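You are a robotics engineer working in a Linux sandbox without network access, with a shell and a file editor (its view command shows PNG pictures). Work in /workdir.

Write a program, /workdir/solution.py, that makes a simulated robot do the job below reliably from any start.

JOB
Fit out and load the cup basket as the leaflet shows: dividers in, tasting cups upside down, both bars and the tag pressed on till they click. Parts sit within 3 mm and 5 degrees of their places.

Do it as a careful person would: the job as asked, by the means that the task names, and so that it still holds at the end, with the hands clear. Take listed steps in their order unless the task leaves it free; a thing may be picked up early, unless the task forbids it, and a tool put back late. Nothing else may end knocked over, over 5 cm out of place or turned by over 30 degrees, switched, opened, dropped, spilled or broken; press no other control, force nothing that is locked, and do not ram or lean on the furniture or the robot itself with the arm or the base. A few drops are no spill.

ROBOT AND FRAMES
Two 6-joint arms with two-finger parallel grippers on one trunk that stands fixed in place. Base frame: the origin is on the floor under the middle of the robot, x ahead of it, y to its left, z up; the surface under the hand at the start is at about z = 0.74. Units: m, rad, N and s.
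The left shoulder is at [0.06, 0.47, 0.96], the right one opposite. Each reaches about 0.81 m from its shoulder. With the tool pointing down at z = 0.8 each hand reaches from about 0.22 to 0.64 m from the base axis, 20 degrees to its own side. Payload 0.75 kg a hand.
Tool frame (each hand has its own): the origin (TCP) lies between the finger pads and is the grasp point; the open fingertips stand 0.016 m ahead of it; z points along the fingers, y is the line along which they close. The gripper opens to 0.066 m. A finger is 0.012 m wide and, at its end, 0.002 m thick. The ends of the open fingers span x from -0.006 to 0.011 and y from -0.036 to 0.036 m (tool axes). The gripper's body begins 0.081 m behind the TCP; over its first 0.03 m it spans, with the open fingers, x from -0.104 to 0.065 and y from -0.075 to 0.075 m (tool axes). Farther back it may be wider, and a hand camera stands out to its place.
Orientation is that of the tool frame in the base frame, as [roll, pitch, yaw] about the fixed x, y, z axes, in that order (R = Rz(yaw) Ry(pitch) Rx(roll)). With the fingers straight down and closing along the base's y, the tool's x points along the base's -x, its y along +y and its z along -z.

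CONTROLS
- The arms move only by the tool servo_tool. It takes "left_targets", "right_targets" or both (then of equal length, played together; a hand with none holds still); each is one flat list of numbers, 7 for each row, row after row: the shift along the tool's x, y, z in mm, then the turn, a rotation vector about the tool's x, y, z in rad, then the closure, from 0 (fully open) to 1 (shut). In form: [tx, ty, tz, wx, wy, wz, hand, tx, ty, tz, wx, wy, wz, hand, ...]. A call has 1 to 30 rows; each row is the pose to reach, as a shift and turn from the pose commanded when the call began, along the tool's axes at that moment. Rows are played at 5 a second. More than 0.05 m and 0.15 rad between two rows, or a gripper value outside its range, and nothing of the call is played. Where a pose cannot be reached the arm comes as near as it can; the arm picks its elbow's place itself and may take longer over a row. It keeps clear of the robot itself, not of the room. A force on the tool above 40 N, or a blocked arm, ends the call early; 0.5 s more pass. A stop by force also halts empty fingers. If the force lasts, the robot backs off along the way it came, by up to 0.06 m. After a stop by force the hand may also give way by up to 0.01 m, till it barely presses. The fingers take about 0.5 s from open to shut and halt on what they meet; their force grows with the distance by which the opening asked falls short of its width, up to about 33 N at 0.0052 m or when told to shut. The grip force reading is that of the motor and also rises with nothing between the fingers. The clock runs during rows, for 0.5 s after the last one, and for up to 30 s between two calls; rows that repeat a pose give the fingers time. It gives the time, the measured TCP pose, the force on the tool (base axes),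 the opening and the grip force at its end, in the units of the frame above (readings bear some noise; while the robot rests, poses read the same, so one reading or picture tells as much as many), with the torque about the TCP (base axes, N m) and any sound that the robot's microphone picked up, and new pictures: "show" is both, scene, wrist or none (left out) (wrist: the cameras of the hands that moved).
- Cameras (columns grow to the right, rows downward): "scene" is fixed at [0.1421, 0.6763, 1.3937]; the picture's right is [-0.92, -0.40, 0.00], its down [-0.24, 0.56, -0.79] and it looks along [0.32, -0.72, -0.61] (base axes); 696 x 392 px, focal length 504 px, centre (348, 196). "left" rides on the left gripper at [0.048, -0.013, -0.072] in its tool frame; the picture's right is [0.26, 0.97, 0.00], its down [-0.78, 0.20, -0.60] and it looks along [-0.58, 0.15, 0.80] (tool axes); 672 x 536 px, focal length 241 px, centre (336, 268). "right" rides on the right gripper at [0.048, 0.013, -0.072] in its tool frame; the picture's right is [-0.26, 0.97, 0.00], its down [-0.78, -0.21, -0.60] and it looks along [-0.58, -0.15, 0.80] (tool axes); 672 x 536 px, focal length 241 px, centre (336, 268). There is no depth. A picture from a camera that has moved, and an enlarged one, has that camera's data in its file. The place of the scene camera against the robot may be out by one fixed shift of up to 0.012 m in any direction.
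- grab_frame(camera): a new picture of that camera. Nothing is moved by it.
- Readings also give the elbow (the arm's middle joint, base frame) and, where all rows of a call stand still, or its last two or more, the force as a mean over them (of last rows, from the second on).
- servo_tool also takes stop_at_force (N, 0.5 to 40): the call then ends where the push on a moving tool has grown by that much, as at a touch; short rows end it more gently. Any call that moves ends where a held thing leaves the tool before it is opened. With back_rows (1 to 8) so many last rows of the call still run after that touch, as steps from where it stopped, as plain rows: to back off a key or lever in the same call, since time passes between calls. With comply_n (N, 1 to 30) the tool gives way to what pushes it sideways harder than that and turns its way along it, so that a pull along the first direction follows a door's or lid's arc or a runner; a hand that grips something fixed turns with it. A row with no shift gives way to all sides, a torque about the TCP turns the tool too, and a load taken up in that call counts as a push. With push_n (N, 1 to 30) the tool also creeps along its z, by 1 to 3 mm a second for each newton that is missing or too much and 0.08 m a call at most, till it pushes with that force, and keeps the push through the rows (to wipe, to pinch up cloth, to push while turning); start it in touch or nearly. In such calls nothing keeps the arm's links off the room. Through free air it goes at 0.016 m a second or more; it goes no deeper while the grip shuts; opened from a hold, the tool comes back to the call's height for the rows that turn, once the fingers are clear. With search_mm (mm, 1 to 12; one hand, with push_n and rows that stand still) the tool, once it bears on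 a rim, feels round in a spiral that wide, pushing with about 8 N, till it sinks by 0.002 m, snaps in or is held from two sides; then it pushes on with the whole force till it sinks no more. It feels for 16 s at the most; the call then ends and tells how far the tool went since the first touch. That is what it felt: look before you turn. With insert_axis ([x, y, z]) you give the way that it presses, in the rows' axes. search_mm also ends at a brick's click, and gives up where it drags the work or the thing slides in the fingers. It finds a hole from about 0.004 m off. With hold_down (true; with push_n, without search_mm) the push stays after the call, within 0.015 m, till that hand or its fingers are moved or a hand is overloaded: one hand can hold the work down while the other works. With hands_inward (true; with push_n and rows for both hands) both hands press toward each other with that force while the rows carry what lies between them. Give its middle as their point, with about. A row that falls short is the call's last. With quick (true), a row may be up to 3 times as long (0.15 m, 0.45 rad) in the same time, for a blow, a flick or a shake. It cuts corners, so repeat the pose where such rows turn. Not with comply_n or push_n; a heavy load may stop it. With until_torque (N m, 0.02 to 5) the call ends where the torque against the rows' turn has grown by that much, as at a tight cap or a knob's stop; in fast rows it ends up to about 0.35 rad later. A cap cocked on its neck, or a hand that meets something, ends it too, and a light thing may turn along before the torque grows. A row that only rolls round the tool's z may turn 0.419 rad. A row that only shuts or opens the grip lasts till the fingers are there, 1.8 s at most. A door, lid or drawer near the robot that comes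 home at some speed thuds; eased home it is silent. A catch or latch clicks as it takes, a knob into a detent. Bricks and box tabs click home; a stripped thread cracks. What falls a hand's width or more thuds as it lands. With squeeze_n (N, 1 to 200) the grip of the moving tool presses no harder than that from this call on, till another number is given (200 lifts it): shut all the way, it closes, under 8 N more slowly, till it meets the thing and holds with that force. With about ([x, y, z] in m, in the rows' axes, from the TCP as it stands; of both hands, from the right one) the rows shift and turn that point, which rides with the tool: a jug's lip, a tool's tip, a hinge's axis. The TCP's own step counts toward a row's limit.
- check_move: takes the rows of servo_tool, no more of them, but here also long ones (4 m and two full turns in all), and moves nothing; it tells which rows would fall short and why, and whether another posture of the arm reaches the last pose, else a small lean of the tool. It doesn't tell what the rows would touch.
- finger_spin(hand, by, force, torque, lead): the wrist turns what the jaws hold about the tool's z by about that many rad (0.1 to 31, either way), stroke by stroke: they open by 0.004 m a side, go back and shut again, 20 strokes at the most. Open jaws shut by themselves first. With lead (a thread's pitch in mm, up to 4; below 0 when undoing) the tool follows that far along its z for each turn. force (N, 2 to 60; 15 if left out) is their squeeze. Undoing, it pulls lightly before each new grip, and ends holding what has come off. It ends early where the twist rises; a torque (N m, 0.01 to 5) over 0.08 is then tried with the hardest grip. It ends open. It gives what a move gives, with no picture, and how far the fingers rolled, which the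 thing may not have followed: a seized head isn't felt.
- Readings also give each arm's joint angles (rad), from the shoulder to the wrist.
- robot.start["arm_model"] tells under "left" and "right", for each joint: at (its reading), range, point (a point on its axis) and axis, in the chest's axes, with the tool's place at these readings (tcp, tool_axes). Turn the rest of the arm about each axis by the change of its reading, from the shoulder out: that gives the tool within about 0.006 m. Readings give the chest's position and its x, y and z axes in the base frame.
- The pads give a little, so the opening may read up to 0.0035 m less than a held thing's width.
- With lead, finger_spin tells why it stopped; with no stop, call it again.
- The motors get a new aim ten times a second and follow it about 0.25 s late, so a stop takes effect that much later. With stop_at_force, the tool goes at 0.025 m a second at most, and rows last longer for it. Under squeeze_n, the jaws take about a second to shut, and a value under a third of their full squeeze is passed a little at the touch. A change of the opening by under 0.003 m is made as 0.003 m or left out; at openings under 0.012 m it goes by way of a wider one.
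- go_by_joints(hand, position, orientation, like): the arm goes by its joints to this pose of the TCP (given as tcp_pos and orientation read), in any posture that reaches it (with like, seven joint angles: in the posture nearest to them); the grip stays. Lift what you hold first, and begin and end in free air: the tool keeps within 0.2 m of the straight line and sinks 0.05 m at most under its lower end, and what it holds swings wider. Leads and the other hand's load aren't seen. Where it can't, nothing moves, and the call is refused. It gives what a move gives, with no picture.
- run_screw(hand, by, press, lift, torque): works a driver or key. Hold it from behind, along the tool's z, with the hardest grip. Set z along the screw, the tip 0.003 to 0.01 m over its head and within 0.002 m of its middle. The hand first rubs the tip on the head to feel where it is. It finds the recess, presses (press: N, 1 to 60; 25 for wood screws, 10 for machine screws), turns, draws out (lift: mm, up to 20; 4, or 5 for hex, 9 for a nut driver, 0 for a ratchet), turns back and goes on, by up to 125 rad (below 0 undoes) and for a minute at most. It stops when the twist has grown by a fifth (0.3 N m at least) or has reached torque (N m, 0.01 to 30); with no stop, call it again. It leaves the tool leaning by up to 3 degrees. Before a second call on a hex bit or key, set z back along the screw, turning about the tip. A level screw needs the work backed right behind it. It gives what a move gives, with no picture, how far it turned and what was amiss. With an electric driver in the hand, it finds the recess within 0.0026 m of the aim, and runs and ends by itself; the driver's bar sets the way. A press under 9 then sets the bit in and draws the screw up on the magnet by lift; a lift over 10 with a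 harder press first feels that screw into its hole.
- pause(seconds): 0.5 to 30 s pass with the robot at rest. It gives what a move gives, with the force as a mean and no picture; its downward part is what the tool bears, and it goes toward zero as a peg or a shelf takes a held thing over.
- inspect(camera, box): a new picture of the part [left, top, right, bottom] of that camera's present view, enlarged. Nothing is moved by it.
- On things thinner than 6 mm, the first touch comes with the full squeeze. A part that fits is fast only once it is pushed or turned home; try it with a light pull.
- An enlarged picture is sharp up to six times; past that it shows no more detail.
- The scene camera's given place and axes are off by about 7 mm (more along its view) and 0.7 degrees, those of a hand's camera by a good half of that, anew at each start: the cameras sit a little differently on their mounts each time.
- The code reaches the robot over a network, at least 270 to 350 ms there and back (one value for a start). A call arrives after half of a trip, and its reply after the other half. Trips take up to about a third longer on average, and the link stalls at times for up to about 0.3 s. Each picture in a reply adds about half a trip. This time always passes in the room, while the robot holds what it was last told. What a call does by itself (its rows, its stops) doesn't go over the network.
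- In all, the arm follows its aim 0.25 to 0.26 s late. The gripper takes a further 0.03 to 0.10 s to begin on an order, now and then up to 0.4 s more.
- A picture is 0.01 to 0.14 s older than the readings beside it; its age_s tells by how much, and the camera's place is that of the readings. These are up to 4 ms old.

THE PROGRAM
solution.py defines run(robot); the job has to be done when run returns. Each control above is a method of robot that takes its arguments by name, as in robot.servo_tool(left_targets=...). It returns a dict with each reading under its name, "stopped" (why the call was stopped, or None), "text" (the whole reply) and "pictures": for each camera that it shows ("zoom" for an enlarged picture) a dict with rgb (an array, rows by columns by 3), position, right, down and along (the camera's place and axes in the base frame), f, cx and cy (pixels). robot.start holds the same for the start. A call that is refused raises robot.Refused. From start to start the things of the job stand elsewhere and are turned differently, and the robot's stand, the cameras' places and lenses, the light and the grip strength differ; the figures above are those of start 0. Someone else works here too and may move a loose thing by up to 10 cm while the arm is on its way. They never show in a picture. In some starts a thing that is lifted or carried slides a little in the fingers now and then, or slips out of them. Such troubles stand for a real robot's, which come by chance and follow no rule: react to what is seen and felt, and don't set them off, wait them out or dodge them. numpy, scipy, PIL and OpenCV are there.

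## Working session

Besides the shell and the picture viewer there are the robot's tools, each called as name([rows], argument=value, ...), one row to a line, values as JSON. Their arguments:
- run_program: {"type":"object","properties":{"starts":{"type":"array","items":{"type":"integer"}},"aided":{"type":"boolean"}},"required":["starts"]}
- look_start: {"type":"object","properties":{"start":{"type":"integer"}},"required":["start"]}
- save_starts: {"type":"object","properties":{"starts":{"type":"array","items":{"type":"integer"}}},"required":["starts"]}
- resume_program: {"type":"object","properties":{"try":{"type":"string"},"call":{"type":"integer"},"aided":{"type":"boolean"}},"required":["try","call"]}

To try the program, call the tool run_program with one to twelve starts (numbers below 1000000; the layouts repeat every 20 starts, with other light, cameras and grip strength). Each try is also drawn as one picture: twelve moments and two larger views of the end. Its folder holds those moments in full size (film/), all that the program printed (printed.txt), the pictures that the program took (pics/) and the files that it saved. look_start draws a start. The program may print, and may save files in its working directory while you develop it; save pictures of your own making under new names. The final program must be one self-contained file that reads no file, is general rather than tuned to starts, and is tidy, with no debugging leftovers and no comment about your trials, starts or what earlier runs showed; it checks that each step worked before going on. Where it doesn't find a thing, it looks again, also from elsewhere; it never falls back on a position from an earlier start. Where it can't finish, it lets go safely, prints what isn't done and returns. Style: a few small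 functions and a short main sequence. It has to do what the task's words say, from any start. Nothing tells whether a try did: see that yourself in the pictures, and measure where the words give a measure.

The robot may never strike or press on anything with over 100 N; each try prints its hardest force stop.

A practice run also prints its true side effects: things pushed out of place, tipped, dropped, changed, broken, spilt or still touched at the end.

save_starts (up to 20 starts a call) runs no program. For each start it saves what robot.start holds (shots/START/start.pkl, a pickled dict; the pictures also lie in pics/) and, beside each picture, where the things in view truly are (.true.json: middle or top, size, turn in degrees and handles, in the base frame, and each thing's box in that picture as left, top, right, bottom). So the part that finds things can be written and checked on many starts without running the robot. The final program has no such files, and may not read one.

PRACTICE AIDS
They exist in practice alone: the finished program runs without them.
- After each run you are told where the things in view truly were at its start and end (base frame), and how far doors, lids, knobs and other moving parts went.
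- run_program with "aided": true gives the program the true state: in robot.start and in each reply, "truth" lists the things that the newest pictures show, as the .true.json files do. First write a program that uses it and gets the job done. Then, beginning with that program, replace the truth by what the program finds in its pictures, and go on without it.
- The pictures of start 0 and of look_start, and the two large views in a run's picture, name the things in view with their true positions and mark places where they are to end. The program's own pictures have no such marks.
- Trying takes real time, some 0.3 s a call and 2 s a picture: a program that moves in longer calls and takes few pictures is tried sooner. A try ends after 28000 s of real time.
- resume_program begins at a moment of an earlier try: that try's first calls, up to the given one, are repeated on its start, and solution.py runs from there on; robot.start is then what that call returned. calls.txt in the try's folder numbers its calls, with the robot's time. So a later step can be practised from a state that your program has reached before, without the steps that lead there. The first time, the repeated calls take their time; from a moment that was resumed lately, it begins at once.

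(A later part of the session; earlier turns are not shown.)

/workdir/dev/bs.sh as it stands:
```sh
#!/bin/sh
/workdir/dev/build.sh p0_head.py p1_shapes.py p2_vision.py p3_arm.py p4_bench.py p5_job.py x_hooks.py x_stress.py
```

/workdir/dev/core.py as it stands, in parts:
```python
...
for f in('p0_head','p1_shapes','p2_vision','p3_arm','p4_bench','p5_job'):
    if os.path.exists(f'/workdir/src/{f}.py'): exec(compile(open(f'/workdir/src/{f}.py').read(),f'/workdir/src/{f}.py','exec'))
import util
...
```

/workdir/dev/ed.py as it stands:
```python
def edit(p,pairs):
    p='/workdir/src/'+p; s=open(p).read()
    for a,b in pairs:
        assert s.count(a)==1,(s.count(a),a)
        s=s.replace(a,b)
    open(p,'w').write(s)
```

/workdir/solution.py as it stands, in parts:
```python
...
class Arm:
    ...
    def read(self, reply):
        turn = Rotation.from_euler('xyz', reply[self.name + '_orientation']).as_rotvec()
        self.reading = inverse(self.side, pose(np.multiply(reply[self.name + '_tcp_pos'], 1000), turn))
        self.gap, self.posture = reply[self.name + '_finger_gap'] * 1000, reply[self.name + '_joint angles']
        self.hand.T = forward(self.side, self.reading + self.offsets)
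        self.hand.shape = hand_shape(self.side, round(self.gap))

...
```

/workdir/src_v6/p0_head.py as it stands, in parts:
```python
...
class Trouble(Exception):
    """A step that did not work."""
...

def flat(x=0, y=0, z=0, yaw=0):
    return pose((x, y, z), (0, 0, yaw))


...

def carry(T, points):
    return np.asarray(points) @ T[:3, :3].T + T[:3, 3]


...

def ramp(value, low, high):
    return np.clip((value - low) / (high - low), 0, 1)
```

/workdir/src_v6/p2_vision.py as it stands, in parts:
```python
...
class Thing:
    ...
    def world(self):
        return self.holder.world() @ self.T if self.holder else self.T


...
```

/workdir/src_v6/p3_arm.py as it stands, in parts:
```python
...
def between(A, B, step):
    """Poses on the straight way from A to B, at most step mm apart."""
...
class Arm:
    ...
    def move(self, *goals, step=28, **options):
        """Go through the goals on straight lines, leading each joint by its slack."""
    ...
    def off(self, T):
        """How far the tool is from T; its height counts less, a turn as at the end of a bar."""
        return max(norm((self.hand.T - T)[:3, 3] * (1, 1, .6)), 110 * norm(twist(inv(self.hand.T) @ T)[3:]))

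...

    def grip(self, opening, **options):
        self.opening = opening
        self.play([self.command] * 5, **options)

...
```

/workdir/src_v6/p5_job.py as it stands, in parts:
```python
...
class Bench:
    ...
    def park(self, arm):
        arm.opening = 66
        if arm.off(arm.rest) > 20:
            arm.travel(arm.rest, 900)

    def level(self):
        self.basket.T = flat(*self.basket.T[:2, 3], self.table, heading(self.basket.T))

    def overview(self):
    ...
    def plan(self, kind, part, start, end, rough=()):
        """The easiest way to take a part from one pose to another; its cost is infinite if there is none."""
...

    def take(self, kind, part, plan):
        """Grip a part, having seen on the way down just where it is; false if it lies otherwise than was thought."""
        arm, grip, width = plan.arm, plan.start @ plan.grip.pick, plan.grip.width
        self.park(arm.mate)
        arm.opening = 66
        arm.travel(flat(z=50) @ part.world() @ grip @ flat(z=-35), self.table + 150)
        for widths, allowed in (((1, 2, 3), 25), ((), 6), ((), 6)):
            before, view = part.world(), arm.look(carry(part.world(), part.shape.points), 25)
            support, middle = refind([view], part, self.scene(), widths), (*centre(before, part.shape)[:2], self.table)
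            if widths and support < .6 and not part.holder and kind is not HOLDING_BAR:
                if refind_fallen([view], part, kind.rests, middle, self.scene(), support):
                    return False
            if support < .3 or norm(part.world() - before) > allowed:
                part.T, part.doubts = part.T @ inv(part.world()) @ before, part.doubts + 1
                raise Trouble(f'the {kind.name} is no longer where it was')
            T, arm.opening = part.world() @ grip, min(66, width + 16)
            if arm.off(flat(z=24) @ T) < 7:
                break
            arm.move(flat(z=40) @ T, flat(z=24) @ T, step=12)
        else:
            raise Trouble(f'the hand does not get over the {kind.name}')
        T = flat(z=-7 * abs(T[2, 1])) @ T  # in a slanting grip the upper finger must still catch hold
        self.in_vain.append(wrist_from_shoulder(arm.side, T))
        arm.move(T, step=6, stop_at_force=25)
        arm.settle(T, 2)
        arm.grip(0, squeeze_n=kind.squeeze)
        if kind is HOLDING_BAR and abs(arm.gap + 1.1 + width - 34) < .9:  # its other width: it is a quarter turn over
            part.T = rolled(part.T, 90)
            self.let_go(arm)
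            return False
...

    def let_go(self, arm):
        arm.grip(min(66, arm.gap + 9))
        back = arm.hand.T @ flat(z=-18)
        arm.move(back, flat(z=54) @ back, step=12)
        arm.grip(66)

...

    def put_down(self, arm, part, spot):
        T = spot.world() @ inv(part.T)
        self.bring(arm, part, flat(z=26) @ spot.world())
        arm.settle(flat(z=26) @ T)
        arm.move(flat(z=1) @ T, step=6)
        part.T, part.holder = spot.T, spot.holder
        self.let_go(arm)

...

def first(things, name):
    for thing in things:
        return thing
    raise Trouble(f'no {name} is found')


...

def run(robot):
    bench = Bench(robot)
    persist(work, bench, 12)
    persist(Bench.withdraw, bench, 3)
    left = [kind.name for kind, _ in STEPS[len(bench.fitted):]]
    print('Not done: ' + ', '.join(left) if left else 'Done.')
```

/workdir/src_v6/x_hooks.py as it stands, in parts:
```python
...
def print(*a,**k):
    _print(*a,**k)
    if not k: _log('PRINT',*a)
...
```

run_program(starts=[112,113,114,115,116,117,118,119,120,121,122,123])

```text
start 112: the program ran to its end; ended at 1025 s after 431 calls; force stops 0; side effects: none; picture: runs/044_start112/film.png
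truly, at the start (base frame, m): 
truly, at the end (base frame, m): long divider middle [0.515, 0.02, 0.769], turned -90.0 degrees; short divider middle [0.515, -0.016, 0.769], turned -180.0 degrees; short divider middle [0.515, 0.056, 0.769], turned 0.0 degrees; tasting cup middle [0.479, 0.093, 0.779], turned 86.0 degrees; tasting cup middle [0.55, 0.093, 0.779], turned 51.0 degrees; tasting cup middle [0.551, 0.02, 0.779], turned 60.0 degrees; tasting cup middle [0.479, 0.02, 0.779], turned 94.0 degrees; tasting cup middle [0.48, -0.051, 0.779], turned 119.0 degrees; tasting cup middle [0.551, -0.051, 0.779], turned 147.0 degrees; hold-down bar middle [0.479, 0.02, 0.82], turned -90.0 degrees; hold-down bar middle [0.551, 0.02, 0.82], turned 90.0 degrees; colour tag middle [0.419, 0.02, 0.774], turned 90.0 degrees; filter cover middle [0.34, -0.57, 0.767], turned -86.0 degrees; orange scrap tray middle [0.51, -0.44, 0.755], turned -90.0 degrees; filter body middle [0.49, -0.64, 0.781], turned -90.0 degrees; clogged mesh sleeve middle [0.34, -0.74, 0.776], turned 90.0 degrees
Trouble: the cup is no longer where it was
Trouble: stopped in row 6 (right hand): the held thing left the tool; the commanded pose is now the measured one
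Done.

start 113: the program ran to its end; ended at 1065 s after 447 calls; force stops 0; side effects: none; picture: runs/044_start113/film.png
truly, at the start (base frame, m): 
truly, at the end (base frame, m): long divider middle [0.514, 0.059, 0.769], turned -88.0 degrees; short divider middle [0.516, 0.022, 0.769], turned 2.0 degrees; short divider middle [0.513, 0.094, 0.769], turned 2.0 degrees; tasting cup middle [0.476, 0.128, 0.779], turned 149.0 degrees; tasting cup middle [0.548, 0.132, 0.779], turned 69.0 degrees; tasting cup middle [0.55, 0.06, 0.779], turned 54.0 degrees; tasting cup middle [0.479, 0.057, 0.779], turned 171.0 degrees; tasting cup middle [0.482, -0.016, 0.779], turned 146.0 degrees; tasting cup middle [0.554, -0.012, 0.779], turned 164.0 degrees; hold-down bar middle [0.478, 0.057, 0.82], turned -88.0 degrees; hold-down bar middle [0.55, 0.06, 0.82], turned -88.0 degrees; colour tag middle [0.418, 0.055, 0.774], turned 92.0 degrees; filter cover middle [0.39, -0.52, 0.767], turned -86.0 degrees; orange scrap tray middle [0.56, -0.39, 0.755], turned -90.0 degrees; clogged mesh sleeve middle [0.39, -0.69, 0.776], turned 90.0 degrees; divider stand middle [0.342, 0.075, 0.749], turned -88.0 degrees
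Trouble: the cup is no longer where it was
Done.

start 114: the program ran to its end; ended at 908 s after 394 calls; force stops 0; side effects: none; picture: runs/044_start114/film.png
truly, at the start (base frame, m): 
truly, at the end (base frame, m): long divider middle [0.515, 0.02, 0.769], turned -90.0 degrees; short divider middle [0.515, -0.016, 0.769], turned -180.0 degrees; short divider middle [0.515, 0.056, 0.769], turned 0.0 degrees; tasting cup middle [0.481, 0.092, 0.779], turned 47.0 degrees; tasting cup middle [0.551, 0.092, 0.779], turned 56.0 degrees; tasting cup middle [0.551, 0.021, 0.779], turned 69.0 degrees; tasting cup middle [0.479, 0.021, 0.779], turned 137.0 degrees; tasting cup middle [0.478, -0.052, 0.779], turned 125.0 degrees; tasting cup middle [0.551, -0.053, 0.779], turned 142.0 degrees; hold-down bar middle [0.479, 0.02, 0.82], turned 90.0 degrees; hold-down bar middle [0.551, 0.02, 0.82], turned -90.0 degrees; colour tag middle [0.419, 0.02, 0.774], turned 89.0 degrees; filter cover middle [0.34, -0.57, 0.767], turned -86.0 degrees; orange scrap tray middle [0.51, -0.44, 0.755], turned -90.0 degrees; filter body middle [0.49, -0.64, 0.781], turned -90.0 degrees; clogged mesh sleeve middle [0.34, -0.74, 0.776], turned 90.0 degrees
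Done.

start 115: the program ran to its end; ended at 1178 s after 507 calls; force stops 0; side effects: none; picture: runs/044_start115/film.png
truly, at the start (base frame, m): 
truly, at the end (base frame, m): long divider middle [0.541, 0.066, 0.769], turned -89.0 degrees; short divider middle [0.541, 0.03, 0.769], turned 1.0 degrees; short divider middle [0.54, 0.102, 0.769], turned 1.0 degrees; tasting cup middle [0.505, 0.136, 0.779], turned -168.0 degrees; tasting cup middle [0.576, 0.139, 0.779], turned 53.0 degrees; tasting cup middle [0.578, 0.067, 0.779], turned 74.0 degrees; tasting cup middle [0.579, -0.007, 0.779], turned 85.0 degrees; tasting cup middle [0.505, 0.065, 0.779], turned 112.0 degrees; tasting cup middle [0.507, -0.006, 0.779], turned 150.0 degrees; hold-down bar middle [0.505, 0.065, 0.82], turned -89.0 degrees; hold-down bar middle [0.577, 0.067, 0.82], turned 91.0 degrees; colour tag middle [0.445, 0.064, 0.774], turned 91.0 degrees; filter cover middle [0.44, -0.52, 0.767], turned -86.0 degrees; orange scrap tray middle [0.61, -0.39, 0.755], turned -90.0 degrees; clogged mesh sleeve middle [0.44, -0.69, 0.776], turned 90.0 degrees; filter body middle [0.59, -0.59, 0.781], turned -90.0 degrees
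Trouble: the cup is beside its place
Done.

start 116: the program ran to its end; ended at 975 s after 432 calls; force stops 0; side effects: none; picture: runs/044_start116/film.png
truly, at the start (base frame, m): 
truly, at the end (base frame, m): long divider middle [0.515, 0.12, 0.769], turned -90.0 degrees; short divider middle [0.516, 0.084, 0.769], turned 0.0 degrees; short divider middle [0.515, 0.156, 0.769], turned 0.0 degrees; tasting cup middle [0.479, 0.192, 0.779], turned 179.0 degrees; tasting cup middle [0.551, 0.192, 0.779], turned 43.0 degrees; tasting cup middle [0.552, 0.12, 0.779], turned 82.0 degrees; tasting cup middle [0.48, 0.121, 0.779], turned 87.0 degrees; tasting cup middle [0.479, 0.046, 0.779], turned 120.0 degrees; tasting cup middle [0.551, 0.048, 0.779], turned -177.0 degrees; hold-down bar middle [0.479, 0.12, 0.82], turned -90.0 degrees; hold-down bar middle [0.551, 0.12, 0.82], turned -90.0 degrees; colour tag middle [0.419, 0.12, 0.774], turned 89.0 degrees; filter cover middle [0.34, -0.47, 0.767], turned -86.0 degrees; orange scrap tray middle [0.51, -0.34, 0.755], turned -90.0 degrees; clogged mesh sleeve middle [0.34, -0.64, 0.776], turned 90.0 degrees; filter body middle [0.49, -0.54, 0.781], turned -90.0 degrees
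Done.

start 117: the program ran to its end; ended at 1056 s after 471 calls; force stops 0; side effects: none; picture: runs/044_start117/film.png
truly, at the start (base frame, m): 
truly, at the end (base frame, m): long divider middle [0.522, 0.05, 0.769], turned -90.0 degrees; short divider middle [0.522, 0.014, 0.769], turned 1.0 degrees; short divider middle [0.522, 0.085, 0.769], turned 1.0 degrees; tasting cup middle [0.486, 0.12, 0.779], turned 177.0 degrees; tasting cup middle [0.558, 0.122, 0.779], turned 106.0 degrees; tasting cup middle [0.558, 0.05, 0.779], turned 29.0 degrees; tasting cup middle [0.486, 0.05, 0.779], turned 103.0 degrees; tasting cup middle [0.486, -0.024, 0.779], turned 139.0 degrees; tasting cup middle [0.559, -0.022, 0.779], turned 162.0 degrees; hold-down bar middle [0.486, 0.049, 0.82], turned -89.0 degrees; hold-down bar middle [0.558, 0.05, 0.82], turned -90.0 degrees; colour tag middle [0.426, 0.049, 0.774], turned 90.0 degrees; filter cover middle [0.39, -0.57, 0.767], turned -86.0 degrees; orange scrap tray middle [0.56, -0.44, 0.755], turned -90.0 degrees; divider stand middle [0.355, 0.092, 0.749], turned -95.0 degrees; filter body middle [0.54, -0.64, 0.781], turned -90.0 degrees
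Done.

start 118: the program ran to its end; ended at 1030 s after 462 calls; force stops 0; side effects: none; picture: runs/044_start118/film.png
truly, at the start (base frame, m): 
truly, at the end (base frame, m): long divider middle [0.519, 0.067, 0.769], turned -88.0 degrees; short divider middle [0.521, 0.03, 0.769], turned 2.0 degrees; short divider middle [0.518, 0.102, 0.769], turned 2.0 degrees; tasting cup middle [0.481, 0.138, 0.779], turned 167.0 degrees; tasting cup middle [0.553, 0.14, 0.779], turned 60.0 degrees; tasting cup middle [0.555, 0.068, 0.779], turned 73.0 degrees; tasting cup middle [0.483, 0.066, 0.779], turned 120.0 degrees; tasting cup middle [0.487, -0.005, 0.779], turned 119.0 degrees; tasting cup middle [0.557, -0.004, 0.779], turned 120.0 degrees; hold-down bar middle [0.483, 0.066, 0.82], turned 92.0 degrees; hold-down bar middle [0.555, 0.068, 0.82], turned -88.0 degrees; colour tag middle [0.423, 0.064, 0.774], turned 91.0 degrees; filter cover middle [0.39, -0.52, 0.767], turned -86.0 degrees; orange scrap tray middle [0.56, -0.39, 0.755], turned -90.0 degrees; clogged mesh sleeve middle [0.39, -0.69, 0.776], turned 90.0 degrees; divider stand middle [0.352, 0.078, 0.749], turned -94.0 degrees
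Done.

start 119: the program ran to its end; ended at 930 s after 417 calls; force stops 0; side effects: none; picture: runs/044_start119/film.png
truly, at the start (base frame, m): 
truly, at the end (base frame, m): long divider middle [0.515, 0.02, 0.769], turned -90.0 degrees; short divider middle [0.514, -0.017, 0.769], turned 180.0 degrees; short divider middle [0.516, 0.056, 0.769], turned 0.0 degrees; tasting cup middle [0.479, 0.091, 0.779], turned 67.0 degrees; tasting cup middle [0.552, 0.091, 0.779], turned 45.0 degrees; tasting cup middle [0.551, 0.019, 0.779], turned 44.0 degrees; tasting cup middle [0.478, 0.02, 0.779], turned 173.0 degrees; tasting cup middle [0.479, -0.052, 0.779], turned 117.0 degrees; tasting cup middle [0.551, -0.053, 0.779], turned 124.0 degrees; hold-down bar middle [0.479, 0.02, 0.82], turned 90.0 degrees; hold-down bar middle [0.551, 0.02, 0.82], turned -90.0 degrees; colour tag middle [0.419, 0.02, 0.774], turned 90.0 degrees; filter cover middle [0.34, -0.57, 0.767], turned -86.0 degrees; orange scrap tray middle [0.51, -0.44, 0.755], turned -90.0 degrees; filter body middle [0.49, -0.64, 0.781], turned -90.0 degrees; clogged mesh sleeve middle [0.34, -0.74, 0.776], turned 90.0 degrees
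Done.

start 120: the program ran to its end; ended at 1151 s after 487 calls; force stops 0; side effects: none; picture: runs/044_start120/film.png
truly, at the start (base frame, m): 
truly, at the end (base frame, m): long divider middle [0.514, 0.043, 0.769], turned -90.0 degrees; short divider middle [0.514, 0.007, 0.769], turned 0.0 degrees; short divider middle [0.514, 0.078, 0.769], turned 0.0 degrees; tasting cup middle [0.477, 0.114, 0.779], turned -177.0 degrees; tasting cup middle [0.549, 0.115, 0.779], turned 56.0 degrees; tasting cup middle [0.549, 0.043, 0.779], turned 76.0 degrees; tasting cup middle [0.479, -0.029, 0.779], turned 90.0 degrees; tasting cup middle [0.479, 0.042, 0.779], turned 128.0 degrees; tasting cup middle [0.551, -0.029, 0.779], turned 117.0 degrees; hold-down bar middle [0.478, 0.042, 0.82], turned 90.0 degrees; hold-down bar middle [0.55, 0.043, 0.82], turned 90.0 degrees; colour tag middle [0.418, 0.042, 0.774], turned 91.0 degrees; filter cover middle [0.39, -0.57, 0.767], turned -86.0 degrees; orange scrap tray middle [0.56, -0.44, 0.755], turned -90.0 degrees; divider stand middle [0.35, 0.056, 0.749], turned -82.0 degrees
Trouble: the cup is no longer where it was
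Done.

start 121: the program ran to its end; ended at 1096 s after 456 calls; force stops 0; side effects: none; picture: runs/044_start121/film.png
truly, at the start (base frame, m): 
truly, at the end (base frame, m): long divider middle [0.52, 0.089, 0.769], turned -88.0 degrees; short divider middle [0.522, 0.053, 0.769], turned 2.0 degrees; short divider middle [0.519, 0.125, 0.769], turned 2.0 degrees; tasting cup middle [0.482, 0.159, 0.779], turned 152.0 degrees; tasting cup middle [0.553, 0.162, 0.779], turned 61.0 degrees; tasting cup middle [0.555, 0.091, 0.779], turned 78.0 degrees; tasting cup middle [0.485, 0.089, 0.779], turned 121.0 degrees; tasting cup middle [0.487, 0.016, 0.779], turned 111.0 degrees; tasting cup middle [0.558, 0.017, 0.779], turned 109.0 degrees; hold-down bar middle [0.484, 0.088, 0.82], turned -88.0 degrees; hold-down bar middle [0.556, 0.09, 0.82], turned -88.0 degrees; colour tag middle [0.424, 0.086, 0.774], turned 92.0 degrees; filter cover middle [0.39, -0.47, 0.767], turned -86.0 degrees; clogged mesh sleeve middle [0.39, -0.64, 0.776], turned 90.0 degrees; orange scrap tray middle [0.56, -0.34, 0.755], turned -90.0 degrees; filter body middle [0.54, -0.54, 0.781], turned -90.0 degrees
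Trouble: the cup is no longer where it was
Done.

start 122: the program ran to its end; ended at 1218 s after 511 calls; force stops 0; side effects: none; picture: runs/044_start122/film.png
truly, at the start (base frame, m): 
truly, at the end (base frame, m): long divider middle [0.523, 0.067, 0.769], turned -88.0 degrees; short divider middle [0.524, 0.03, 0.769], turned 2.0 degrees; short divider middle [0.522, 0.102, 0.769], turned 2.0 degrees; tasting cup middle [0.486, 0.137, 0.779], turned 149.0 degrees; tasting cup middle [0.557, 0.139, 0.779], turned 98.0 degrees; tasting cup middle [0.558, 0.068, 0.779], turned 73.0 degrees; tasting cup middle [0.486, 0.067, 0.779], turned 120.0 degrees; tasting cup middle [0.489, -0.007, 0.779], turned 140.0 degrees; tasting cup middle [0.561, -0.004, 0.779], turned 153.0 degrees; hold-down bar middle [0.487, 0.066, 0.82], turned 92.0 degrees; hold-down bar middle [0.559, 0.068, 0.82], turned -88.0 degrees; colour tag middle [0.427, 0.064, 0.774], turned -88.0 degrees; filter cover middle [0.39, -0.52, 0.767], turned -86.0 degrees; orange scrap tray middle [0.56, -0.39, 0.755], turned -90.0 degrees; clogged mesh sleeve middle [0.39, -0.69, 0.776], turned 90.0 degrees; divider stand middle [0.351, 0.087, 0.749], turned -81.0 degrees
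Trouble: stopped in row 5 (right hand): the held thing left the tool; the commanded pose is now the measured one
Trouble: stopped in row 5 (left hand): the held thing left the tool; the commanded pose is now the measured one
Done.

start 123: the program ran to its end; ended at 850 s after 393 calls; force stops 0; side effects: none; picture: runs/044_start123/film.png
truly, at the start (base frame, m): 
truly, at the end (base frame, m): long divider middle [0.515, 0.17, 0.769], turned -90.0 degrees; short divider middle [0.516, 0.134, 0.769], turned 0.0 degrees; short divider middle [0.515, 0.206, 0.769], turned 0.0 degrees; tasting cup middle [0.48, 0.241, 0.779], turned 141.0 degrees; tasting cup middle [0.551, 0.241, 0.779], turned 146.0 degrees; tasting cup middle [0.551, 0.17, 0.779], turned 104.0 degrees; tasting cup middle [0.48, 0.17, 0.779], turned 119.0 degrees; tasting cup middle [0.479, 0.098, 0.779], turned 91.0 degrees; tasting cup middle [0.553, 0.098, 0.779], turned 74.0 degrees; hold-down bar middle [0.479, 0.17, 0.82], turned 90.0 degrees; hold-down bar middle [0.551, 0.17, 0.82], turned 90.0 degrees; colour tag middle [0.419, 0.17, 0.774], turned 90.0 degrees; filter cover middle [0.34, -0.42, 0.767], turned -86.0 degrees; divider stand middle [0.308, 0.22, 0.749], turned -90.0 degrees; clogged mesh sleeve middle [0.34, -0.59, 0.776], turned 90.0 degrees; filter body middle [0.49, -0.49, 0.781], turned -90.0 degrees
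Done.
```

```bash
cd /workdir; ls runs/044_start122; for f in runs/0{2[0-9],3[0-6]}_*/trace.txt; do awk -v f=$f '/ take /{t=$3" "$4; c=$1} /stop:.*left the tool/{split(f,a,"/"); print a[2], "take", c, t, "stop", $1}' $f; done 2>/dev/null | head -40
```

```text
calls.txt
film
film.png
pics
printed.txt
solution.py
027_start40 take [260] cup [ stop [261]
028_start46 take [415] bar [ stop [416]
028_start47 take [144] cup [ stop [145]
028_start49 take [192] cup [ stop [193]
029_start61 take [366] bar [609.3 stop [367]
032_start61 take [806] bar [561.4 stop [807]
036_start76 take [151] cup [456.1 stop [152]
036_start81 take [242] cup [635.3 stop [243]
036_start81 take [301] cup [530.1 stop [302]
036_start82 take [329] cup [390.6 stop [330]
036_start85 take [187] cup [ stop [188]
```

```bash
cd /workdir && grep -n '#' solution.py | cut -c1-170; python - <<'E'
import ast,re,collections
s=open('solution.py').read(); t=ast.parse(s)
names=collections.Counter(re.findall(r'[A-Za-z_]\w*',s))
for n in ast.walk(t):
    if isinstance(n,(ast.FunctionDef,ast.ClassDef)) and names[n.name]<2: print('unused',n.name)
    if isinstance(n,ast.Name) and isinstance(n.ctx,ast.Store) and names[n.id]<2: print('unused var',n.id,n.lineno)
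print(sorted([(n.end_lineno-n.lineno+1,n.name) for n in ast.walk(t) if isinstance(n,ast.FunctionDef)])[-10:])
print([m.start() for m in re.finditer(r'\n\n\n\n',s)], 'open(' in s, 'truth' in s)
E
```

```text
23:# ---------------------------------------------------------------- poses
62:# ---------------------------------------------------------------- shapes
221:# ---------------------------------------------------------------- seeing
442:# ---------------------------------------------------------------- arms
504:        self.bias = np.eye(4)  # of its camera against the other hand's, when it watches
640:# ---------------------------------------------------------------- the bench
698:# ---------------------------------------------------------------- the parts
702:# depth: how far a part sinks from where it first meets anything; catch: how far short it stops till it is pressed;
703:# turns: those that leave it the same; rough: grips that only serve to shift or right it; rests: ways to lie
805:        self.in_vain = []  # where the wrist was in grips that failed
955:        T = flat(z=-7 * abs(T[2, 1])) @ T  # in a slanting grip the upper finger must still catch hold
960:        if kind is HOLDING_BAR and abs(arm.gap + 1.1 + width - 34) < .9:  # its other width: it is a quarter turn over
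1011:        drooping = held - .25 * np.outer(abs(held @ part.T[:3, 1]), start[2, :3])  # should it pivot in the fingers
1106:            if kind is HOLDING_BAR and seated(misses, 3):  # it looks the same upside down, but does not click so
unused run
[(18, 'rate'), (20, 'survey'), (21, '__init__'), (21, 'scan'), (23, 'lower'), (24, 'calibrate'), (25, 'basket_shape'), (27, 'fit'), (30, 'match_edges'), (35, 'take')]
[9722] False False
```

```bash
cd /workdir && for r in 043_start109 043_start111 044_start112 044_start122 044_start115; do echo $r $(grep go_by runs/$r/calls.txt | awk '{printf "%s ",$1}'); done; grep -l 'left the tool' runs/0{2[0-9],3[0-7]}_*/printed.txt | wc -l; for f in $(grep -l 'left the tool' runs/0{1[0-9],2[0-9],3[0-7]}_*/printed.txt); do d=$(dirname $f); echo $d $(grep -c 'left the tool' $f) $(grep go_by $d/calls.txt | awk '{printf "%s ",$1}' | cut -c1-60); done; cat dev/rep.py | head -60
```

```text
043_start109 1 2 209 210 294 300 301 464 466
043_start111 1 2 285 291 292 484 486
044_start112 1 2 120 122 201 202 208 429 431
044_start122 1 2 195 196 202 251 257 258 509 511
044_start115 1 2 345 347 505 507
13
runs/027_start40 1 1 2 263
runs/028_start46 1 1 2 418
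runs/028_start47 1 1 2 147
runs/028_start49 1 1 2 195
runs/029_start61 1 1 2 369 652 721
runs/032_start61 1 1 2 369 809
runs/036_start76 1 1 2 154 160 161 430 432
runs/036_start81 2 1 2 245 251 252 304 310 311 491 493
runs/036_start82 1 1 2 332 338 339 512 514
runs/036_start85 1 1 2 190 191 197 441 443
runs/037_start89 1 1 2 86 88 193 195 209 211 225 227 241 243 257 259 273 275 28
runs/037_start92 1 1 2 195 196 202 308 310 324 326 340 342 374 380 394 396 410
runs/037_start95 1 1 2 246 252 253 334 336 350 352 366 368 382 384 398 400 414
"""offline replay of a hook-free run from its pictures"""
from core import *
import core
class Fake:
    Refused=KeyError
    def __init__(s,d):
        s.files=[f for f in sorted(glob.glob(d+'/pics/*.png'),key=lambda f:int(os.path.basename(f).split('_')[0])) if '/000_' not in f]; s.i=0
        s.start={'pictures':{n:load(f'{d}/pics/000_{n}.png') for n in('left','right')}}
    def grab_frame(s,camera,box=None):
        p=load(s.files[s.i]); s.i+=1; return {'pictures':{camera:p,'zoom':p}}
    inspect=grab_frame
Arm.read=lambda s,r:None
for n in('move','travel','swing','grip','settle'): setattr(Arm,n,lambda *a,**k:None)
_look=Arm.look
def look(s,points=None,margin=0):
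    p=load(s.robot.files[s.robot.i]); C=np.eye(4); C[:3,:3]=Rotation.from_matrix(np.array([p['right'],p['down'],p['along']]).T).as_matrix(); C[:3,3]=np.multiply(p['position'],1000 if abs(np.array(p['position'])).max()<5 else 1)
    M=pose((48.4,-12.8*s.side,-72.6),Rotation.from_euler('xyz',(-36.65,0,90-14.85*s.side),degrees=True).as_rotvec())
    s.reading=inverse(s.side,C@inv(M)); s.hand.T=forward(s.side,s.reading+s.offsets); s.gap=getattr(s,'gap',66); s.hand.shape=hand_shape(s.side,66)
    return _look(s,None)
Arm.look=look
def bench(run):
    d=f'/workdir/runs/{run}'; R=Fake(d); b=Bench(R); c=f'{d}/cal.pkl'
    if not os.path.exists(c):
        T=calibrate(b.arms); pickle.dump((T,[(a.offsets,a.mount) for a in b.arms]),open(c,'wb'))
    T,A=pickle.load(open(c,'rb'))
    for a,(o,m) in zip(b.arms,A): a.offsets,a.mount,a.gap=o,m,66
    b.basket=Thing(BASKET,T); b.table=T[2,3]; b.rack.T=flat(x=-175)@T
    k=[os.path.basename(f).split('_')[1][0] for f in R.files]; k=''.join(k)
    b.surveys=[i for i in range(len(k)) if k[i:i+6]=='lllrrr']
    return b
def views_at(b,n):
    b.arms[0].robot.i=b.surveys[n]; return [a.look() for a in b.arms for _ in range(3)]
def survey_at(b,n,fitted=0):
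    v=views_at(b,n); b.overview=lambda:v
    b.fitted=[Thing(k.shape,p,b.basket) for k,p in STEPS[:fitted]]
    if fitted>=3: b.loose=[t for t in b.loose if t.holder is not b.rack]
    b.survey(); return v
N={id(v):k for k,v in list(globals().items()) if isinstance(v,Shape)}
def tell(b): print(' '.join(f"{N[id(t.shape)]}{t.world()[:2,3].round().astype(int)}{np.degrees(heading(t.world())):.0f}" for t in b.scene() if t not in b.fitted))
```

```bash
cd /workdir && cat runs/037_start89/printed.txt | cut -c1-110 | uniq -c | head -8; cd dev && python - <<'E'
from ed import edit
edit('p5_job.py',[
('''    def take(self, kind, part, plan):
        """Grip a part, having seen on the way down just where it is; false if it lies otherwise than was thought."""
        arm, grip, width = plan.arm, plan.start @ plan.grip.pick, plan.grip.width
        self.park(arm.mate)
''','''    def approach(self, kind, part, plan):
        """Come down over a part, seeing on the way just where it is; false if it lies otherwise than was thought."""
        arm, grip = plan.arm, plan.start @ plan.grip.pick
        self.park(arm.mate)
'''),
('''            T, arm.opening = part.world() @ grip, min(66, width + 16)
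            if arm.off(flat(z=24) @ T) < 7:
                break
            arm.move(flat(z=40) @ T, flat(z=24) @ T, step=12)
        else:
            raise Trouble(f'the hand does not get over the {kind.name}')
''','''            T, arm.opening = part.world() @ grip, min(66, plan.grip.width + 16)
            if arm.off(flat(z=24) @ T) < 7:
                return True
            arm.move(flat(z=40) @ T, flat(z=24) @ T, step=12)
        raise Trouble(f'the hand does not get over the {kind.name}')

    def take(self, kind, part, plan):
        """Grip a part and check its width; false if it lies otherwise than was thought."""
        if not self.approach(kind, part, plan):
            return False
        arm, width, T = plan.arm, plan.grip.width, part.world() @ (plan.start @ plan.grip.pick)
'''),
('''    def level(self):
''','''    def level(self):
        """Take the basket to stand flat on the table."""
'''),
('''    def let_go(self, arm):
''','''    def let_go(self, arm):
        """Open the fingers a little, draw them clear, then open them wide."""
'''),
('''    def put_down(self, arm, part, spot):
''','''    def put_down(self, arm, part, spot):
        """Set the held part down on a spot and let go."""
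'''),
('''def first(things, name):
''','''def first(things, name):
    """The first of some things, of which there must be one."""
'''),
('''def run(robot):
''','''def run(robot):
    """Do the job, end with both hands open and clear, and tell what is left undone."""
'''),
])
edit('p0_head.py',[
('''def flat(x=0, y=0, z=0, yaw=0):
''','''def flat(x=0, y=0, z=0, yaw=0):
    """A pose that is turned about the upright alone."""
'''),
('''def carry(T, points):
''','''def carry(T, points):
    """Points given in a pose's frame, in the frame round it."""
'''),
('''def ramp(value, low, high):
''','''def ramp(value, low, high):
    """0 up to low, 1 from high on, and evenly in between."""
'''),
])
edit('p3_arm.py',[
('''    def grip(self, opening, **options):
''','''    def grip(self, opening, **options):
        """Set the fingers' opening while the arm holds still."""
'''),
])
import re
for f in('p0_head','p1_shapes','p2_vision','p3_arm','p4_bench','p5_job'):
    p=f'/workdir/src/{f}.py'; s=open(p).read().strip('\n')+'\n'
    open(p,'w').write(s if f=='p0_head' else '\n\n'+s)
E
cd .. && dev/build.sh p0_head.py p1_shapes.py p2_vision.py p3_arm.py p4_bench.py p5_job.py && awk 'length>120' solution.py; diff final_v6.py solution.py; cp solution.py final_v7.py; rm -rf src_v7; cp -r src src_v7
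```

```text
      1 Trouble: the part is not seen at the basket
      1 Trouble: the cup is no longer where it was
      8 Trouble: no rack is found
      1 Trouble: stopped in row 6 (right hand): the held thing left the tool; the commanded pose is now the measured o
      1 Trouble: no rack is found
      1 Not done: bar, bar, tag
38a39
>     """A pose that is turned about the upright alone."""
47a49
>     """Points given in a pose's frame, in the frame round it."""
59a62
>     """0 up to low, 1 from high on, and evenly in between."""
61a65
> 
220d223
< 
595a599
>         """Set the fingers' opening while the arm holds still."""
815a820
>         """Take the basket to stand flat on the table."""
934,936c939,941
<     def take(self, kind, part, plan):
<         """Grip a part, having seen on the way down just where it is; false if it lies otherwise than was thought."""
<         arm, grip, width = plan.arm, plan.start @ plan.grip.pick, plan.grip.width
---
>     def approach(self, kind, part, plan):
>         """Come down over a part, seeing on the way just where it is; false if it lies otherwise than was thought."""
>         arm, grip = plan.arm, plan.start @ plan.grip.pick
949c954
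<             T, arm.opening = part.world() @ grip, min(66, width + 16)
---
>             T, arm.opening = part.world() @ grip, min(66, plan.grip.width + 16)
951c956
<                 break
---
>                 return True
953,954c958,964
<         else:
<             raise Trouble(f'the hand does not get over the {kind.name}')
---
>         raise Trouble(f'the hand does not get over the {kind.name}')
> 
>     def take(self, kind, part, plan):
>         """Grip a part and check its width; false if it lies otherwise than was thought."""
>         if not self.approach(kind, part, plan):
>             return False
>         arm, width, T = plan.arm, plan.grip.width, part.world() @ (plan.start @ plan.grip.pick)
970a981
>         """Open the fingers a little, draw them clear, then open them wide."""
1019a1031
>         """Set the held part down on a spot and let go."""
1144a1157
>     """The first of some things, of which there must be one."""
1182a1196
>     """Do the job, end with both hands open and clear, and tell what is left undone."""
```

run_program(starts=[124,125,126,127,128,129,130,131,132,133,134,135])

```text
start 124: the program ran to its end; ended at 913 s after 413 calls; force stops 0; side effects: none; picture: runs/045_start124/film.png
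truly, at the start (base frame, m): 
truly, at the end (base frame, m): long divider middle [0.515, 0.02, 0.769], turned -90.0 degrees; short divider middle [0.515, -0.016, 0.769], turned -180.0 degrees; short divider middle [0.515, 0.056, 0.769], turned 0.0 degrees; tasting cup middle [0.478, 0.093, 0.779], turned 31.0 degrees; tasting cup middle [0.551, 0.092, 0.779], turned 73.0 degrees; tasting cup middle [0.551, 0.021, 0.779], turned 39.0 degrees; tasting cup middle [0.479, 0.021, 0.779], turned 167.0 degrees; tasting cup middle [0.48, -0.051, 0.779], turned 98.0 degrees; tasting cup middle [0.552, -0.052, 0.779], turned 134.0 degrees; hold-down bar middle [0.479, 0.02, 0.82], turned -90.0 degrees; hold-down bar middle [0.551, 0.02, 0.82], turned -90.0 degrees; colour tag middle [0.419, 0.02, 0.774], turned 90.0 degrees; filter cover middle [0.34, -0.57, 0.767], turned -86.0 degrees; orange scrap tray middle [0.51, -0.44, 0.755], turned -90.0 degrees; filter body middle [0.49, -0.64, 0.781], turned -90.0 degrees; clogged mesh sleeve middle [0.34, -0.74, 0.776], turned 90.0 degrees
Done.

start 125: the program ran to its end; ended at 891 s after 408 calls; force stops 0; side effects: none; picture: runs/045_start125/film.png
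truly, at the start (base frame, m): 
truly, at the end (base frame, m): long divider middle [0.515, 0.02, 0.769], turned -90.0 degrees; short divider middle [0.515, -0.016, 0.769], turned -180.0 degrees; short divider middle [0.515, 0.056, 0.769], turned 0.0 degrees; tasting cup middle [0.479, 0.091, 0.779], turned -145.0 degrees; tasting cup middle [0.551, 0.093, 0.779], turned 52.0 degrees; tasting cup middle [0.551, 0.02, 0.779], turned 67.0 degrees; tasting cup middle [0.478, 0.02, 0.779], turned 132.0 degrees; tasting cup middle [0.48, -0.052, 0.779], turned 104.0 degrees; tasting cup middle [0.552, -0.052, 0.779], turned 113.0 degrees; hold-down bar middle [0.479, 0.02, 0.82], turned -90.0 degrees; hold-down bar middle [0.551, 0.02, 0.82], turned -90.0 degrees; colour tag middle [0.419, 0.02, 0.774], turned 90.0 degrees; filter cover middle [0.34, -0.57, 0.767], turned -86.0 degrees; orange scrap tray middle [0.51, -0.44, 0.755], turned -90.0 degrees; filter body middle [0.49, -0.64, 0.781], turned -90.0 degrees; clogged mesh sleeve middle [0.34, -0.74, 0.776], turned 90.0 degrees
Done.

start 126: the program ran to its end; ended at 1124 s after 494 calls; force stops 0; side effects: none; picture: runs/045_start126/film.png
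truly, at the start (base frame, m): 
truly, at the end (base frame, m): long divider middle [0.533, 0.035, 0.769], turned -89.0 degrees; short divider middle [0.533, -0.002, 0.769], turned -179.0 degrees; short divider middle [0.532, 0.07, 0.769], turned 1.0 degrees; tasting cup middle [0.496, 0.106, 0.779], turned 61.0 degrees; tasting cup middle [0.566, 0.108, 0.779], turned 54.0 degrees; tasting cup middle [0.567, 0.036, 0.779], turned 74.0 degrees; tasting cup middle [0.496, 0.033, 0.779], turned 101.0 degrees; tasting cup middle [0.498, -0.04, 0.779], turned 103.0 degrees; tasting cup middle [0.57, -0.038, 0.779], turned -175.0 degrees; hold-down bar middle [0.496, 0.034, 0.82], turned 91.0 degrees; hold-down bar middle [0.568, 0.035, 0.82], turned -89.0 degrees; colour tag middle [0.436, 0.033, 0.774], turned -89.0 degrees; filter cover middle [0.39, -0.57, 0.767], turned -86.0 degrees; orange scrap tray middle [0.56, -0.44, 0.755], turned -90.0 degrees; divider stand middle [0.373, 0.05, 0.749], turned -89.0 degrees; filter body middle [0.54, -0.64, 0.781], turned -90.0 degrees
Trouble: stopped in row 5 (right hand): the held thing left the tool; the commanded pose is now the measured one
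Done.

start 127: the program ran to its end; ended at 997 s after 430 calls; force stops 0; side effects: none; picture: runs/045_start127/film.png
truly, at the start (base frame, m): 
truly, at the end (base frame, m): long divider middle [0.515, -0.03, 0.769], turned -90.0 degrees; short divider middle [0.515, -0.066, 0.769], turned 180.0 degrees; short divider middle [0.515, 0.006, 0.769], turned 0.0 degrees; tasting cup middle [0.479, 0.043, 0.779], turned 72.0 degrees; tasting cup middle [0.551, 0.042, 0.779], turned 64.0 degrees; tasting cup middle [0.55, -0.03, 0.779], turned 129.0 degrees; tasting cup middle [0.479, -0.03, 0.779], turned 88.0 degrees; tasting cup middle [0.479, -0.102, 0.779], turned 139.0 degrees; tasting cup middle [0.551, -0.102, 0.779], turned 137.0 degrees; hold-down bar middle [0.479, -0.03, 0.82], turned -90.0 degrees; hold-down bar middle [0.551, -0.03, 0.82], turned -90.0 degrees; colour tag middle [0.419, -0.03, 0.774], turned -90.0 degrees; filter cover middle [0.34, -0.62, 0.767], turned -86.0 degrees; orange scrap tray middle [0.51, -0.49, 0.755], turned -90.0 degrees
Trouble: the cup is no longer where it was
Done.

start 128: the program ran to its end; ended at 1019 s after 439 calls; force stops 0; side effects: none; picture: runs/045_start128/film.png
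truly, at the start (base frame, m): 
truly, at the end (base frame, m): long divider middle [0.521, 0.034, 0.769], turned -89.0 degrees; short divider middle [0.522, -0.002, 0.769], turned -179.0 degrees; short divider middle [0.52, 0.069, 0.769], turned 1.0 degrees; tasting cup middle [0.485, 0.105, 0.779], turned -161.0 degrees; tasting cup middle [0.556, 0.107, 0.779], turned 106.0 degrees; tasting cup middle [0.557, 0.034, 0.779], turned 90.0 degrees; tasting cup middle [0.488, -0.038, 0.779], turned 86.0 degrees; tasting cup middle [0.485, 0.034, 0.779], turned 142.0 degrees; tasting cup middle [0.558, -0.038, 0.779], turned 148.0 degrees; hold-down bar middle [0.485, 0.033, 0.82], turned 91.0 degrees; hold-down bar middle [0.557, 0.034, 0.82], turned -89.0 degrees; colour tag middle [0.425, 0.032, 0.774], turned 90.0 degrees; filter cover middle [0.39, -0.57, 0.767], turned -86.0 degrees; orange scrap tray middle [0.56, -0.44, 0.755], turned -90.0 degrees; filter body middle [0.54, -0.64, 0.781], turned -90.0 degrees; clogged mesh sleeve middle [0.39, -0.74, 0.776], turned 90.0 degrees
Done.

start 129: the program ran to its end; ended at 914 s after 412 calls; force stops 0; side effects: none; picture: runs/045_start129/film.png
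truly, at the start (base frame, m): 
truly, at the end (base frame, m): long divider middle [0.515, 0.07, 0.769], turned -90.0 degrees; short divider middle [0.515, 0.034, 0.769], turned 0.0 degrees; short divider middle [0.515, 0.106, 0.769], turned 0.0 degrees; tasting cup middle [0.478, 0.141, 0.779], turned 152.0 degrees; tasting cup middle [0.551, 0.143, 0.779], turned 75.0 degrees; tasting cup middle [0.55, 0.07, 0.779], turned 56.0 degrees; tasting cup middle [0.478, 0.071, 0.779], turned 61.0 degrees; tasting cup middle [0.48, -0.002, 0.779], turned 95.0 degrees; tasting cup middle [0.55, -0.002, 0.779], turned 97.0 degrees; hold-down bar middle [0.479, 0.07, 0.82], turned 90.0 degrees; hold-down bar middle [0.551, 0.07, 0.82], turned -90.0 degrees; colour tag middle [0.419, 0.07, 0.774], turned -90.0 degrees; filter cover middle [0.34, -0.52, 0.767], turned -86.0 degrees; orange scrap tray middle [0.51, -0.39, 0.755], turned -90.0 degrees; filter body middle [0.49, -0.59, 0.781], turned -90.0 degrees; divider stand middle [0.321, 0.108, 0.749], turned -79.0 degrees
Done.

start 130: the program ran to its end; ended at 1141 s after 505 calls; force stops 0; side effects: none; picture: runs/045_start130/film.png
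truly, at the start (base frame, m): 
truly, at the end (base frame, m): long divider middle [0.564, 0.027, 0.769], turned -89.0 degrees; short divider middle [0.565, -0.009, 0.769], turned -179.0 degrees; short divider middle [0.564, 0.062, 0.769], turned 2.0 degrees; tasting cup middle [0.526, 0.098, 0.779], turned 37.0 degrees; tasting cup middle [0.598, 0.101, 0.779], turned 37.0 degrees; tasting cup middle [0.601, 0.027, 0.779], turned 91.0 degrees; tasting cup middle [0.529, 0.026, 0.779], turned 132.0 degrees; tasting cup middle [0.531, -0.046, 0.779], turned 131.0 degrees; tasting cup middle [0.602, -0.044, 0.779], turned 150.0 degrees; hold-down bar middle [0.528, 0.026, 0.82], turned 91.0 degrees; hold-down bar middle [0.6, 0.028, 0.82], turned -89.0 degrees; colour tag middle [0.468, 0.024, 0.774], turned 91.0 degrees; filter cover middle [0.44, -0.57, 0.767], turned -86.0 degrees; orange scrap tray middle [0.61, -0.44, 0.755], turned -90.0 degrees; divider stand middle [0.4, 0.048, 0.749], turned -93.0 degrees
Done.

start 131: the program ran to its end; ended at 1081 s after 485 calls; force stops 0; side effects: none; picture: runs/045_start131/film.png
truly, at the start (base frame, m): 
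truly, at the end (base frame, m): long divider middle [0.515, 0.052, 0.769], turned -89.0 degrees; short divider middle [0.517, 0.016, 0.769], turned 1.0 degrees; short divider middle [0.515, 0.088, 0.769], turned 1.0 degrees; tasting cup middle [0.478, 0.123, 0.779], turned 171.0 degrees; tasting cup middle [0.551, 0.125, 0.779], turned 90.0 degrees; tasting cup middle [0.551, 0.054, 0.779], turned 69.0 degrees; tasting cup middle [0.48, 0.051, 0.779], turned 75.0 degrees; tasting cup middle [0.48, -0.02, 0.779], turned 118.0 degrees; tasting cup middle [0.552, -0.018, 0.779], turned 150.0 degrees; hold-down bar middle [0.479, 0.052, 0.82], turned 91.0 degrees; hold-down bar middle [0.551, 0.053, 0.82], turned -89.0 degrees; colour tag middle [0.419, 0.051, 0.774], turned 90.0 degrees; filter cover middle [0.39, -0.57, 0.767], turned -86.0 degrees; orange scrap tray middle [0.56, -0.44, 0.755], turned -90.0 degrees; filter body middle [0.54, -0.64, 0.781], turned -90.0 degrees
Done.

start 132: the program ran to its end; ended at 1125 s after 483 calls; force stops 0; side effects: none; picture: runs/045_start132/film.png
truly, at the start (base frame, m): 
truly, at the end (base frame, m): long divider middle [0.515, 0.02, 0.769], turned -90.0 degrees; short divider middle [0.515, -0.016, 0.769], turned -180.0 degrees; short divider middle [0.515, 0.056, 0.769], turned 0.0 degrees; tasting cup middle [0.479, 0.093, 0.779], turned 86.0 degrees; tasting cup middle [0.552, 0.092, 0.779], turned 51.0 degrees; tasting cup middle [0.551, 0.021, 0.779], turned 60.0 degrees; tasting cup middle [0.48, 0.019, 0.779], turned 98.0 degrees; tasting cup middle [0.479, -0.051, 0.779], turned 118.0 degrees; tasting cup middle [0.552, -0.053, 0.779], turned 124.0 degrees; hold-down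 bar middle [0.479, 0.02, 0.82], turned -90.0 degrees; hold-down bar middle [0.551, 0.02, 0.82], turned 90.0 degrees; colour tag middle [0.419, 0.02, 0.774], turned -90.0 degrees; filter cover middle [0.34, -0.57, 0.767], turned -86.0 degrees; orange scrap tray middle [0.51, -0.44, 0.755], turned -90.0 degrees; filter body middle [0.49, -0.64, 0.781], turned -90.0 degrees; clogged mesh sleeve middle [0.34, -0.74, 0.776], turned 90.0 degrees
Trouble: the cup is no longer where it was
Trouble: stopped in row 8 (right hand): the held thing left the tool; the commanded pose is now the measured one
Trouble: stopped in row 6 (right hand): the held thing left the tool; the commanded pose is now the measured one
Done.

start 133: the program ran to its end; ended at 1044 s after 442 calls; force stops 0; side effects: none; picture: runs/045_start133/film.png
truly, at the start (base frame, m): 
truly, at the end (base frame, m): long divider middle [0.512, 0.057, 0.769], turned -88.0 degrees; short divider middle [0.513, 0.021, 0.769], turned 2.0 degrees; short divider middle [0.511, 0.092, 0.769], turned 2.0 degrees; tasting cup middle [0.473, 0.127, 0.779], turned 148.0 degrees; tasting cup middle [0.546, 0.129, 0.779], turned 65.0 degrees; tasting cup middle [0.549, 0.057, 0.779], turned 53.0 degrees; tasting cup middle [0.476, 0.056, 0.779], turned 170.0 degrees; tasting cup middle [0.478, -0.017, 0.779], turned 144.0 degrees; tasting cup middle [0.55, -0.015, 0.779], turned 163.0 degrees; hold-down bar middle [0.476, 0.056, 0.82], turned -88.0 degrees; hold-down bar middle [0.548, 0.058, 0.82], turned -88.0 degrees; colour tag middle [0.416, 0.054, 0.774], turned 92.0 degrees; filter cover middle [0.39, -0.52, 0.767], turned -86.0 degrees; orange scrap tray middle [0.56,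 -0.39, 0.755], turned -90.0 degrees; clogged mesh sleeve middle [0.39, -0.69, 0.776], turned 90.0 degrees; divider stand middle [0.346, 0.076, 0.749], turned -89.0 degrees
Done.

start 134: the program ran to its end; ended at 971 s after 419 calls; force stops 0; side effects: none; picture: runs/045_start134/film.png
truly, at the start (base frame, m): 
truly, at the end (base frame, m): long divider middle [0.515, 0.02, 0.769], turned -90.0 degrees; short divider middle [0.515, -0.016, 0.769], turned -180.0 degrees; short divider middle [0.515, 0.056, 0.769], turned 0.0 degrees; tasting cup middle [0.48, 0.092, 0.779], turned 47.0 degrees; tasting cup middle [0.552, 0.092, 0.779], turned 59.0 degrees; tasting cup middle [0.552, 0.02, 0.779], turned 61.0 degrees; tasting cup middle [0.48, 0.02, 0.779], turned 136.0 degrees; tasting cup middle [0.479, -0.052, 0.779], turned 125.0 degrees; tasting cup middle [0.551, -0.053, 0.779], turned 141.0 degrees; hold-down bar middle [0.479, 0.02, 0.82], turned 90.0 degrees; hold-down bar middle [0.551, 0.02, 0.82], turned -90.0 degrees; colour tag middle [0.419, 0.02, 0.774], turned 90.0 degrees; filter cover middle [0.34, -0.57, 0.767], turned -86.0 degrees; orange scrap tray middle [0.51, -0.44, 0.755], turned -90.0 degrees; filter body middle [0.49, -0.64, 0.781], turned -90.0 degrees; clogged mesh sleeve middle [0.34, -0.74, 0.776], turned 90.0 degrees
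Trouble: the bar is no longer where it was
Done.

start 135: the program ran to its end; ended at 1041 s after 455 calls; force stops 0; side effects: none; picture: runs/045_start135/film.png
truly, at the start (base frame, m): 
truly, at the end (base frame, m): long divider middle [0.544, 0.068, 0.769], turned -88.0 degrees; short divider middle [0.546, 0.032, 0.769], turned 2.0 degrees; short divider middle [0.543, 0.105, 0.769], turned 2.0 degrees; tasting cup middle [0.505, 0.138, 0.779], turned 167.0 degrees; tasting cup middle [0.578, 0.142, 0.779], turned 60.0 degrees; tasting cup middle [0.58, 0.069, 0.779], turned 76.0 degrees; tasting cup middle [0.583, -0.003, 0.779], turned 147.0 degrees; tasting cup middle [0.506, 0.067, 0.779], turned 114.0 degrees; tasting cup middle [0.511, -0.005, 0.779], turned 150.0 degrees; hold-down bar middle [0.508, 0.067, 0.82], turned -88.0 degrees; hold-down bar middle [0.58, 0.07, 0.82], turned 92.0 degrees; colour tag middle [0.448, 0.065, 0.774], turned 92.0 degrees; filter cover middle [0.44, -0.52, 0.767], turned -86.0 degrees; orange scrap tray middle [0.61, -0.39, 0.755], turned -90.0 degrees; clogged mesh sleeve middle [0.44, -0.69, 0.776], turned 90.0 degrees; filter body middle [0.59, -0.59, 0.781], turned -90.0 degrees
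Done.
```

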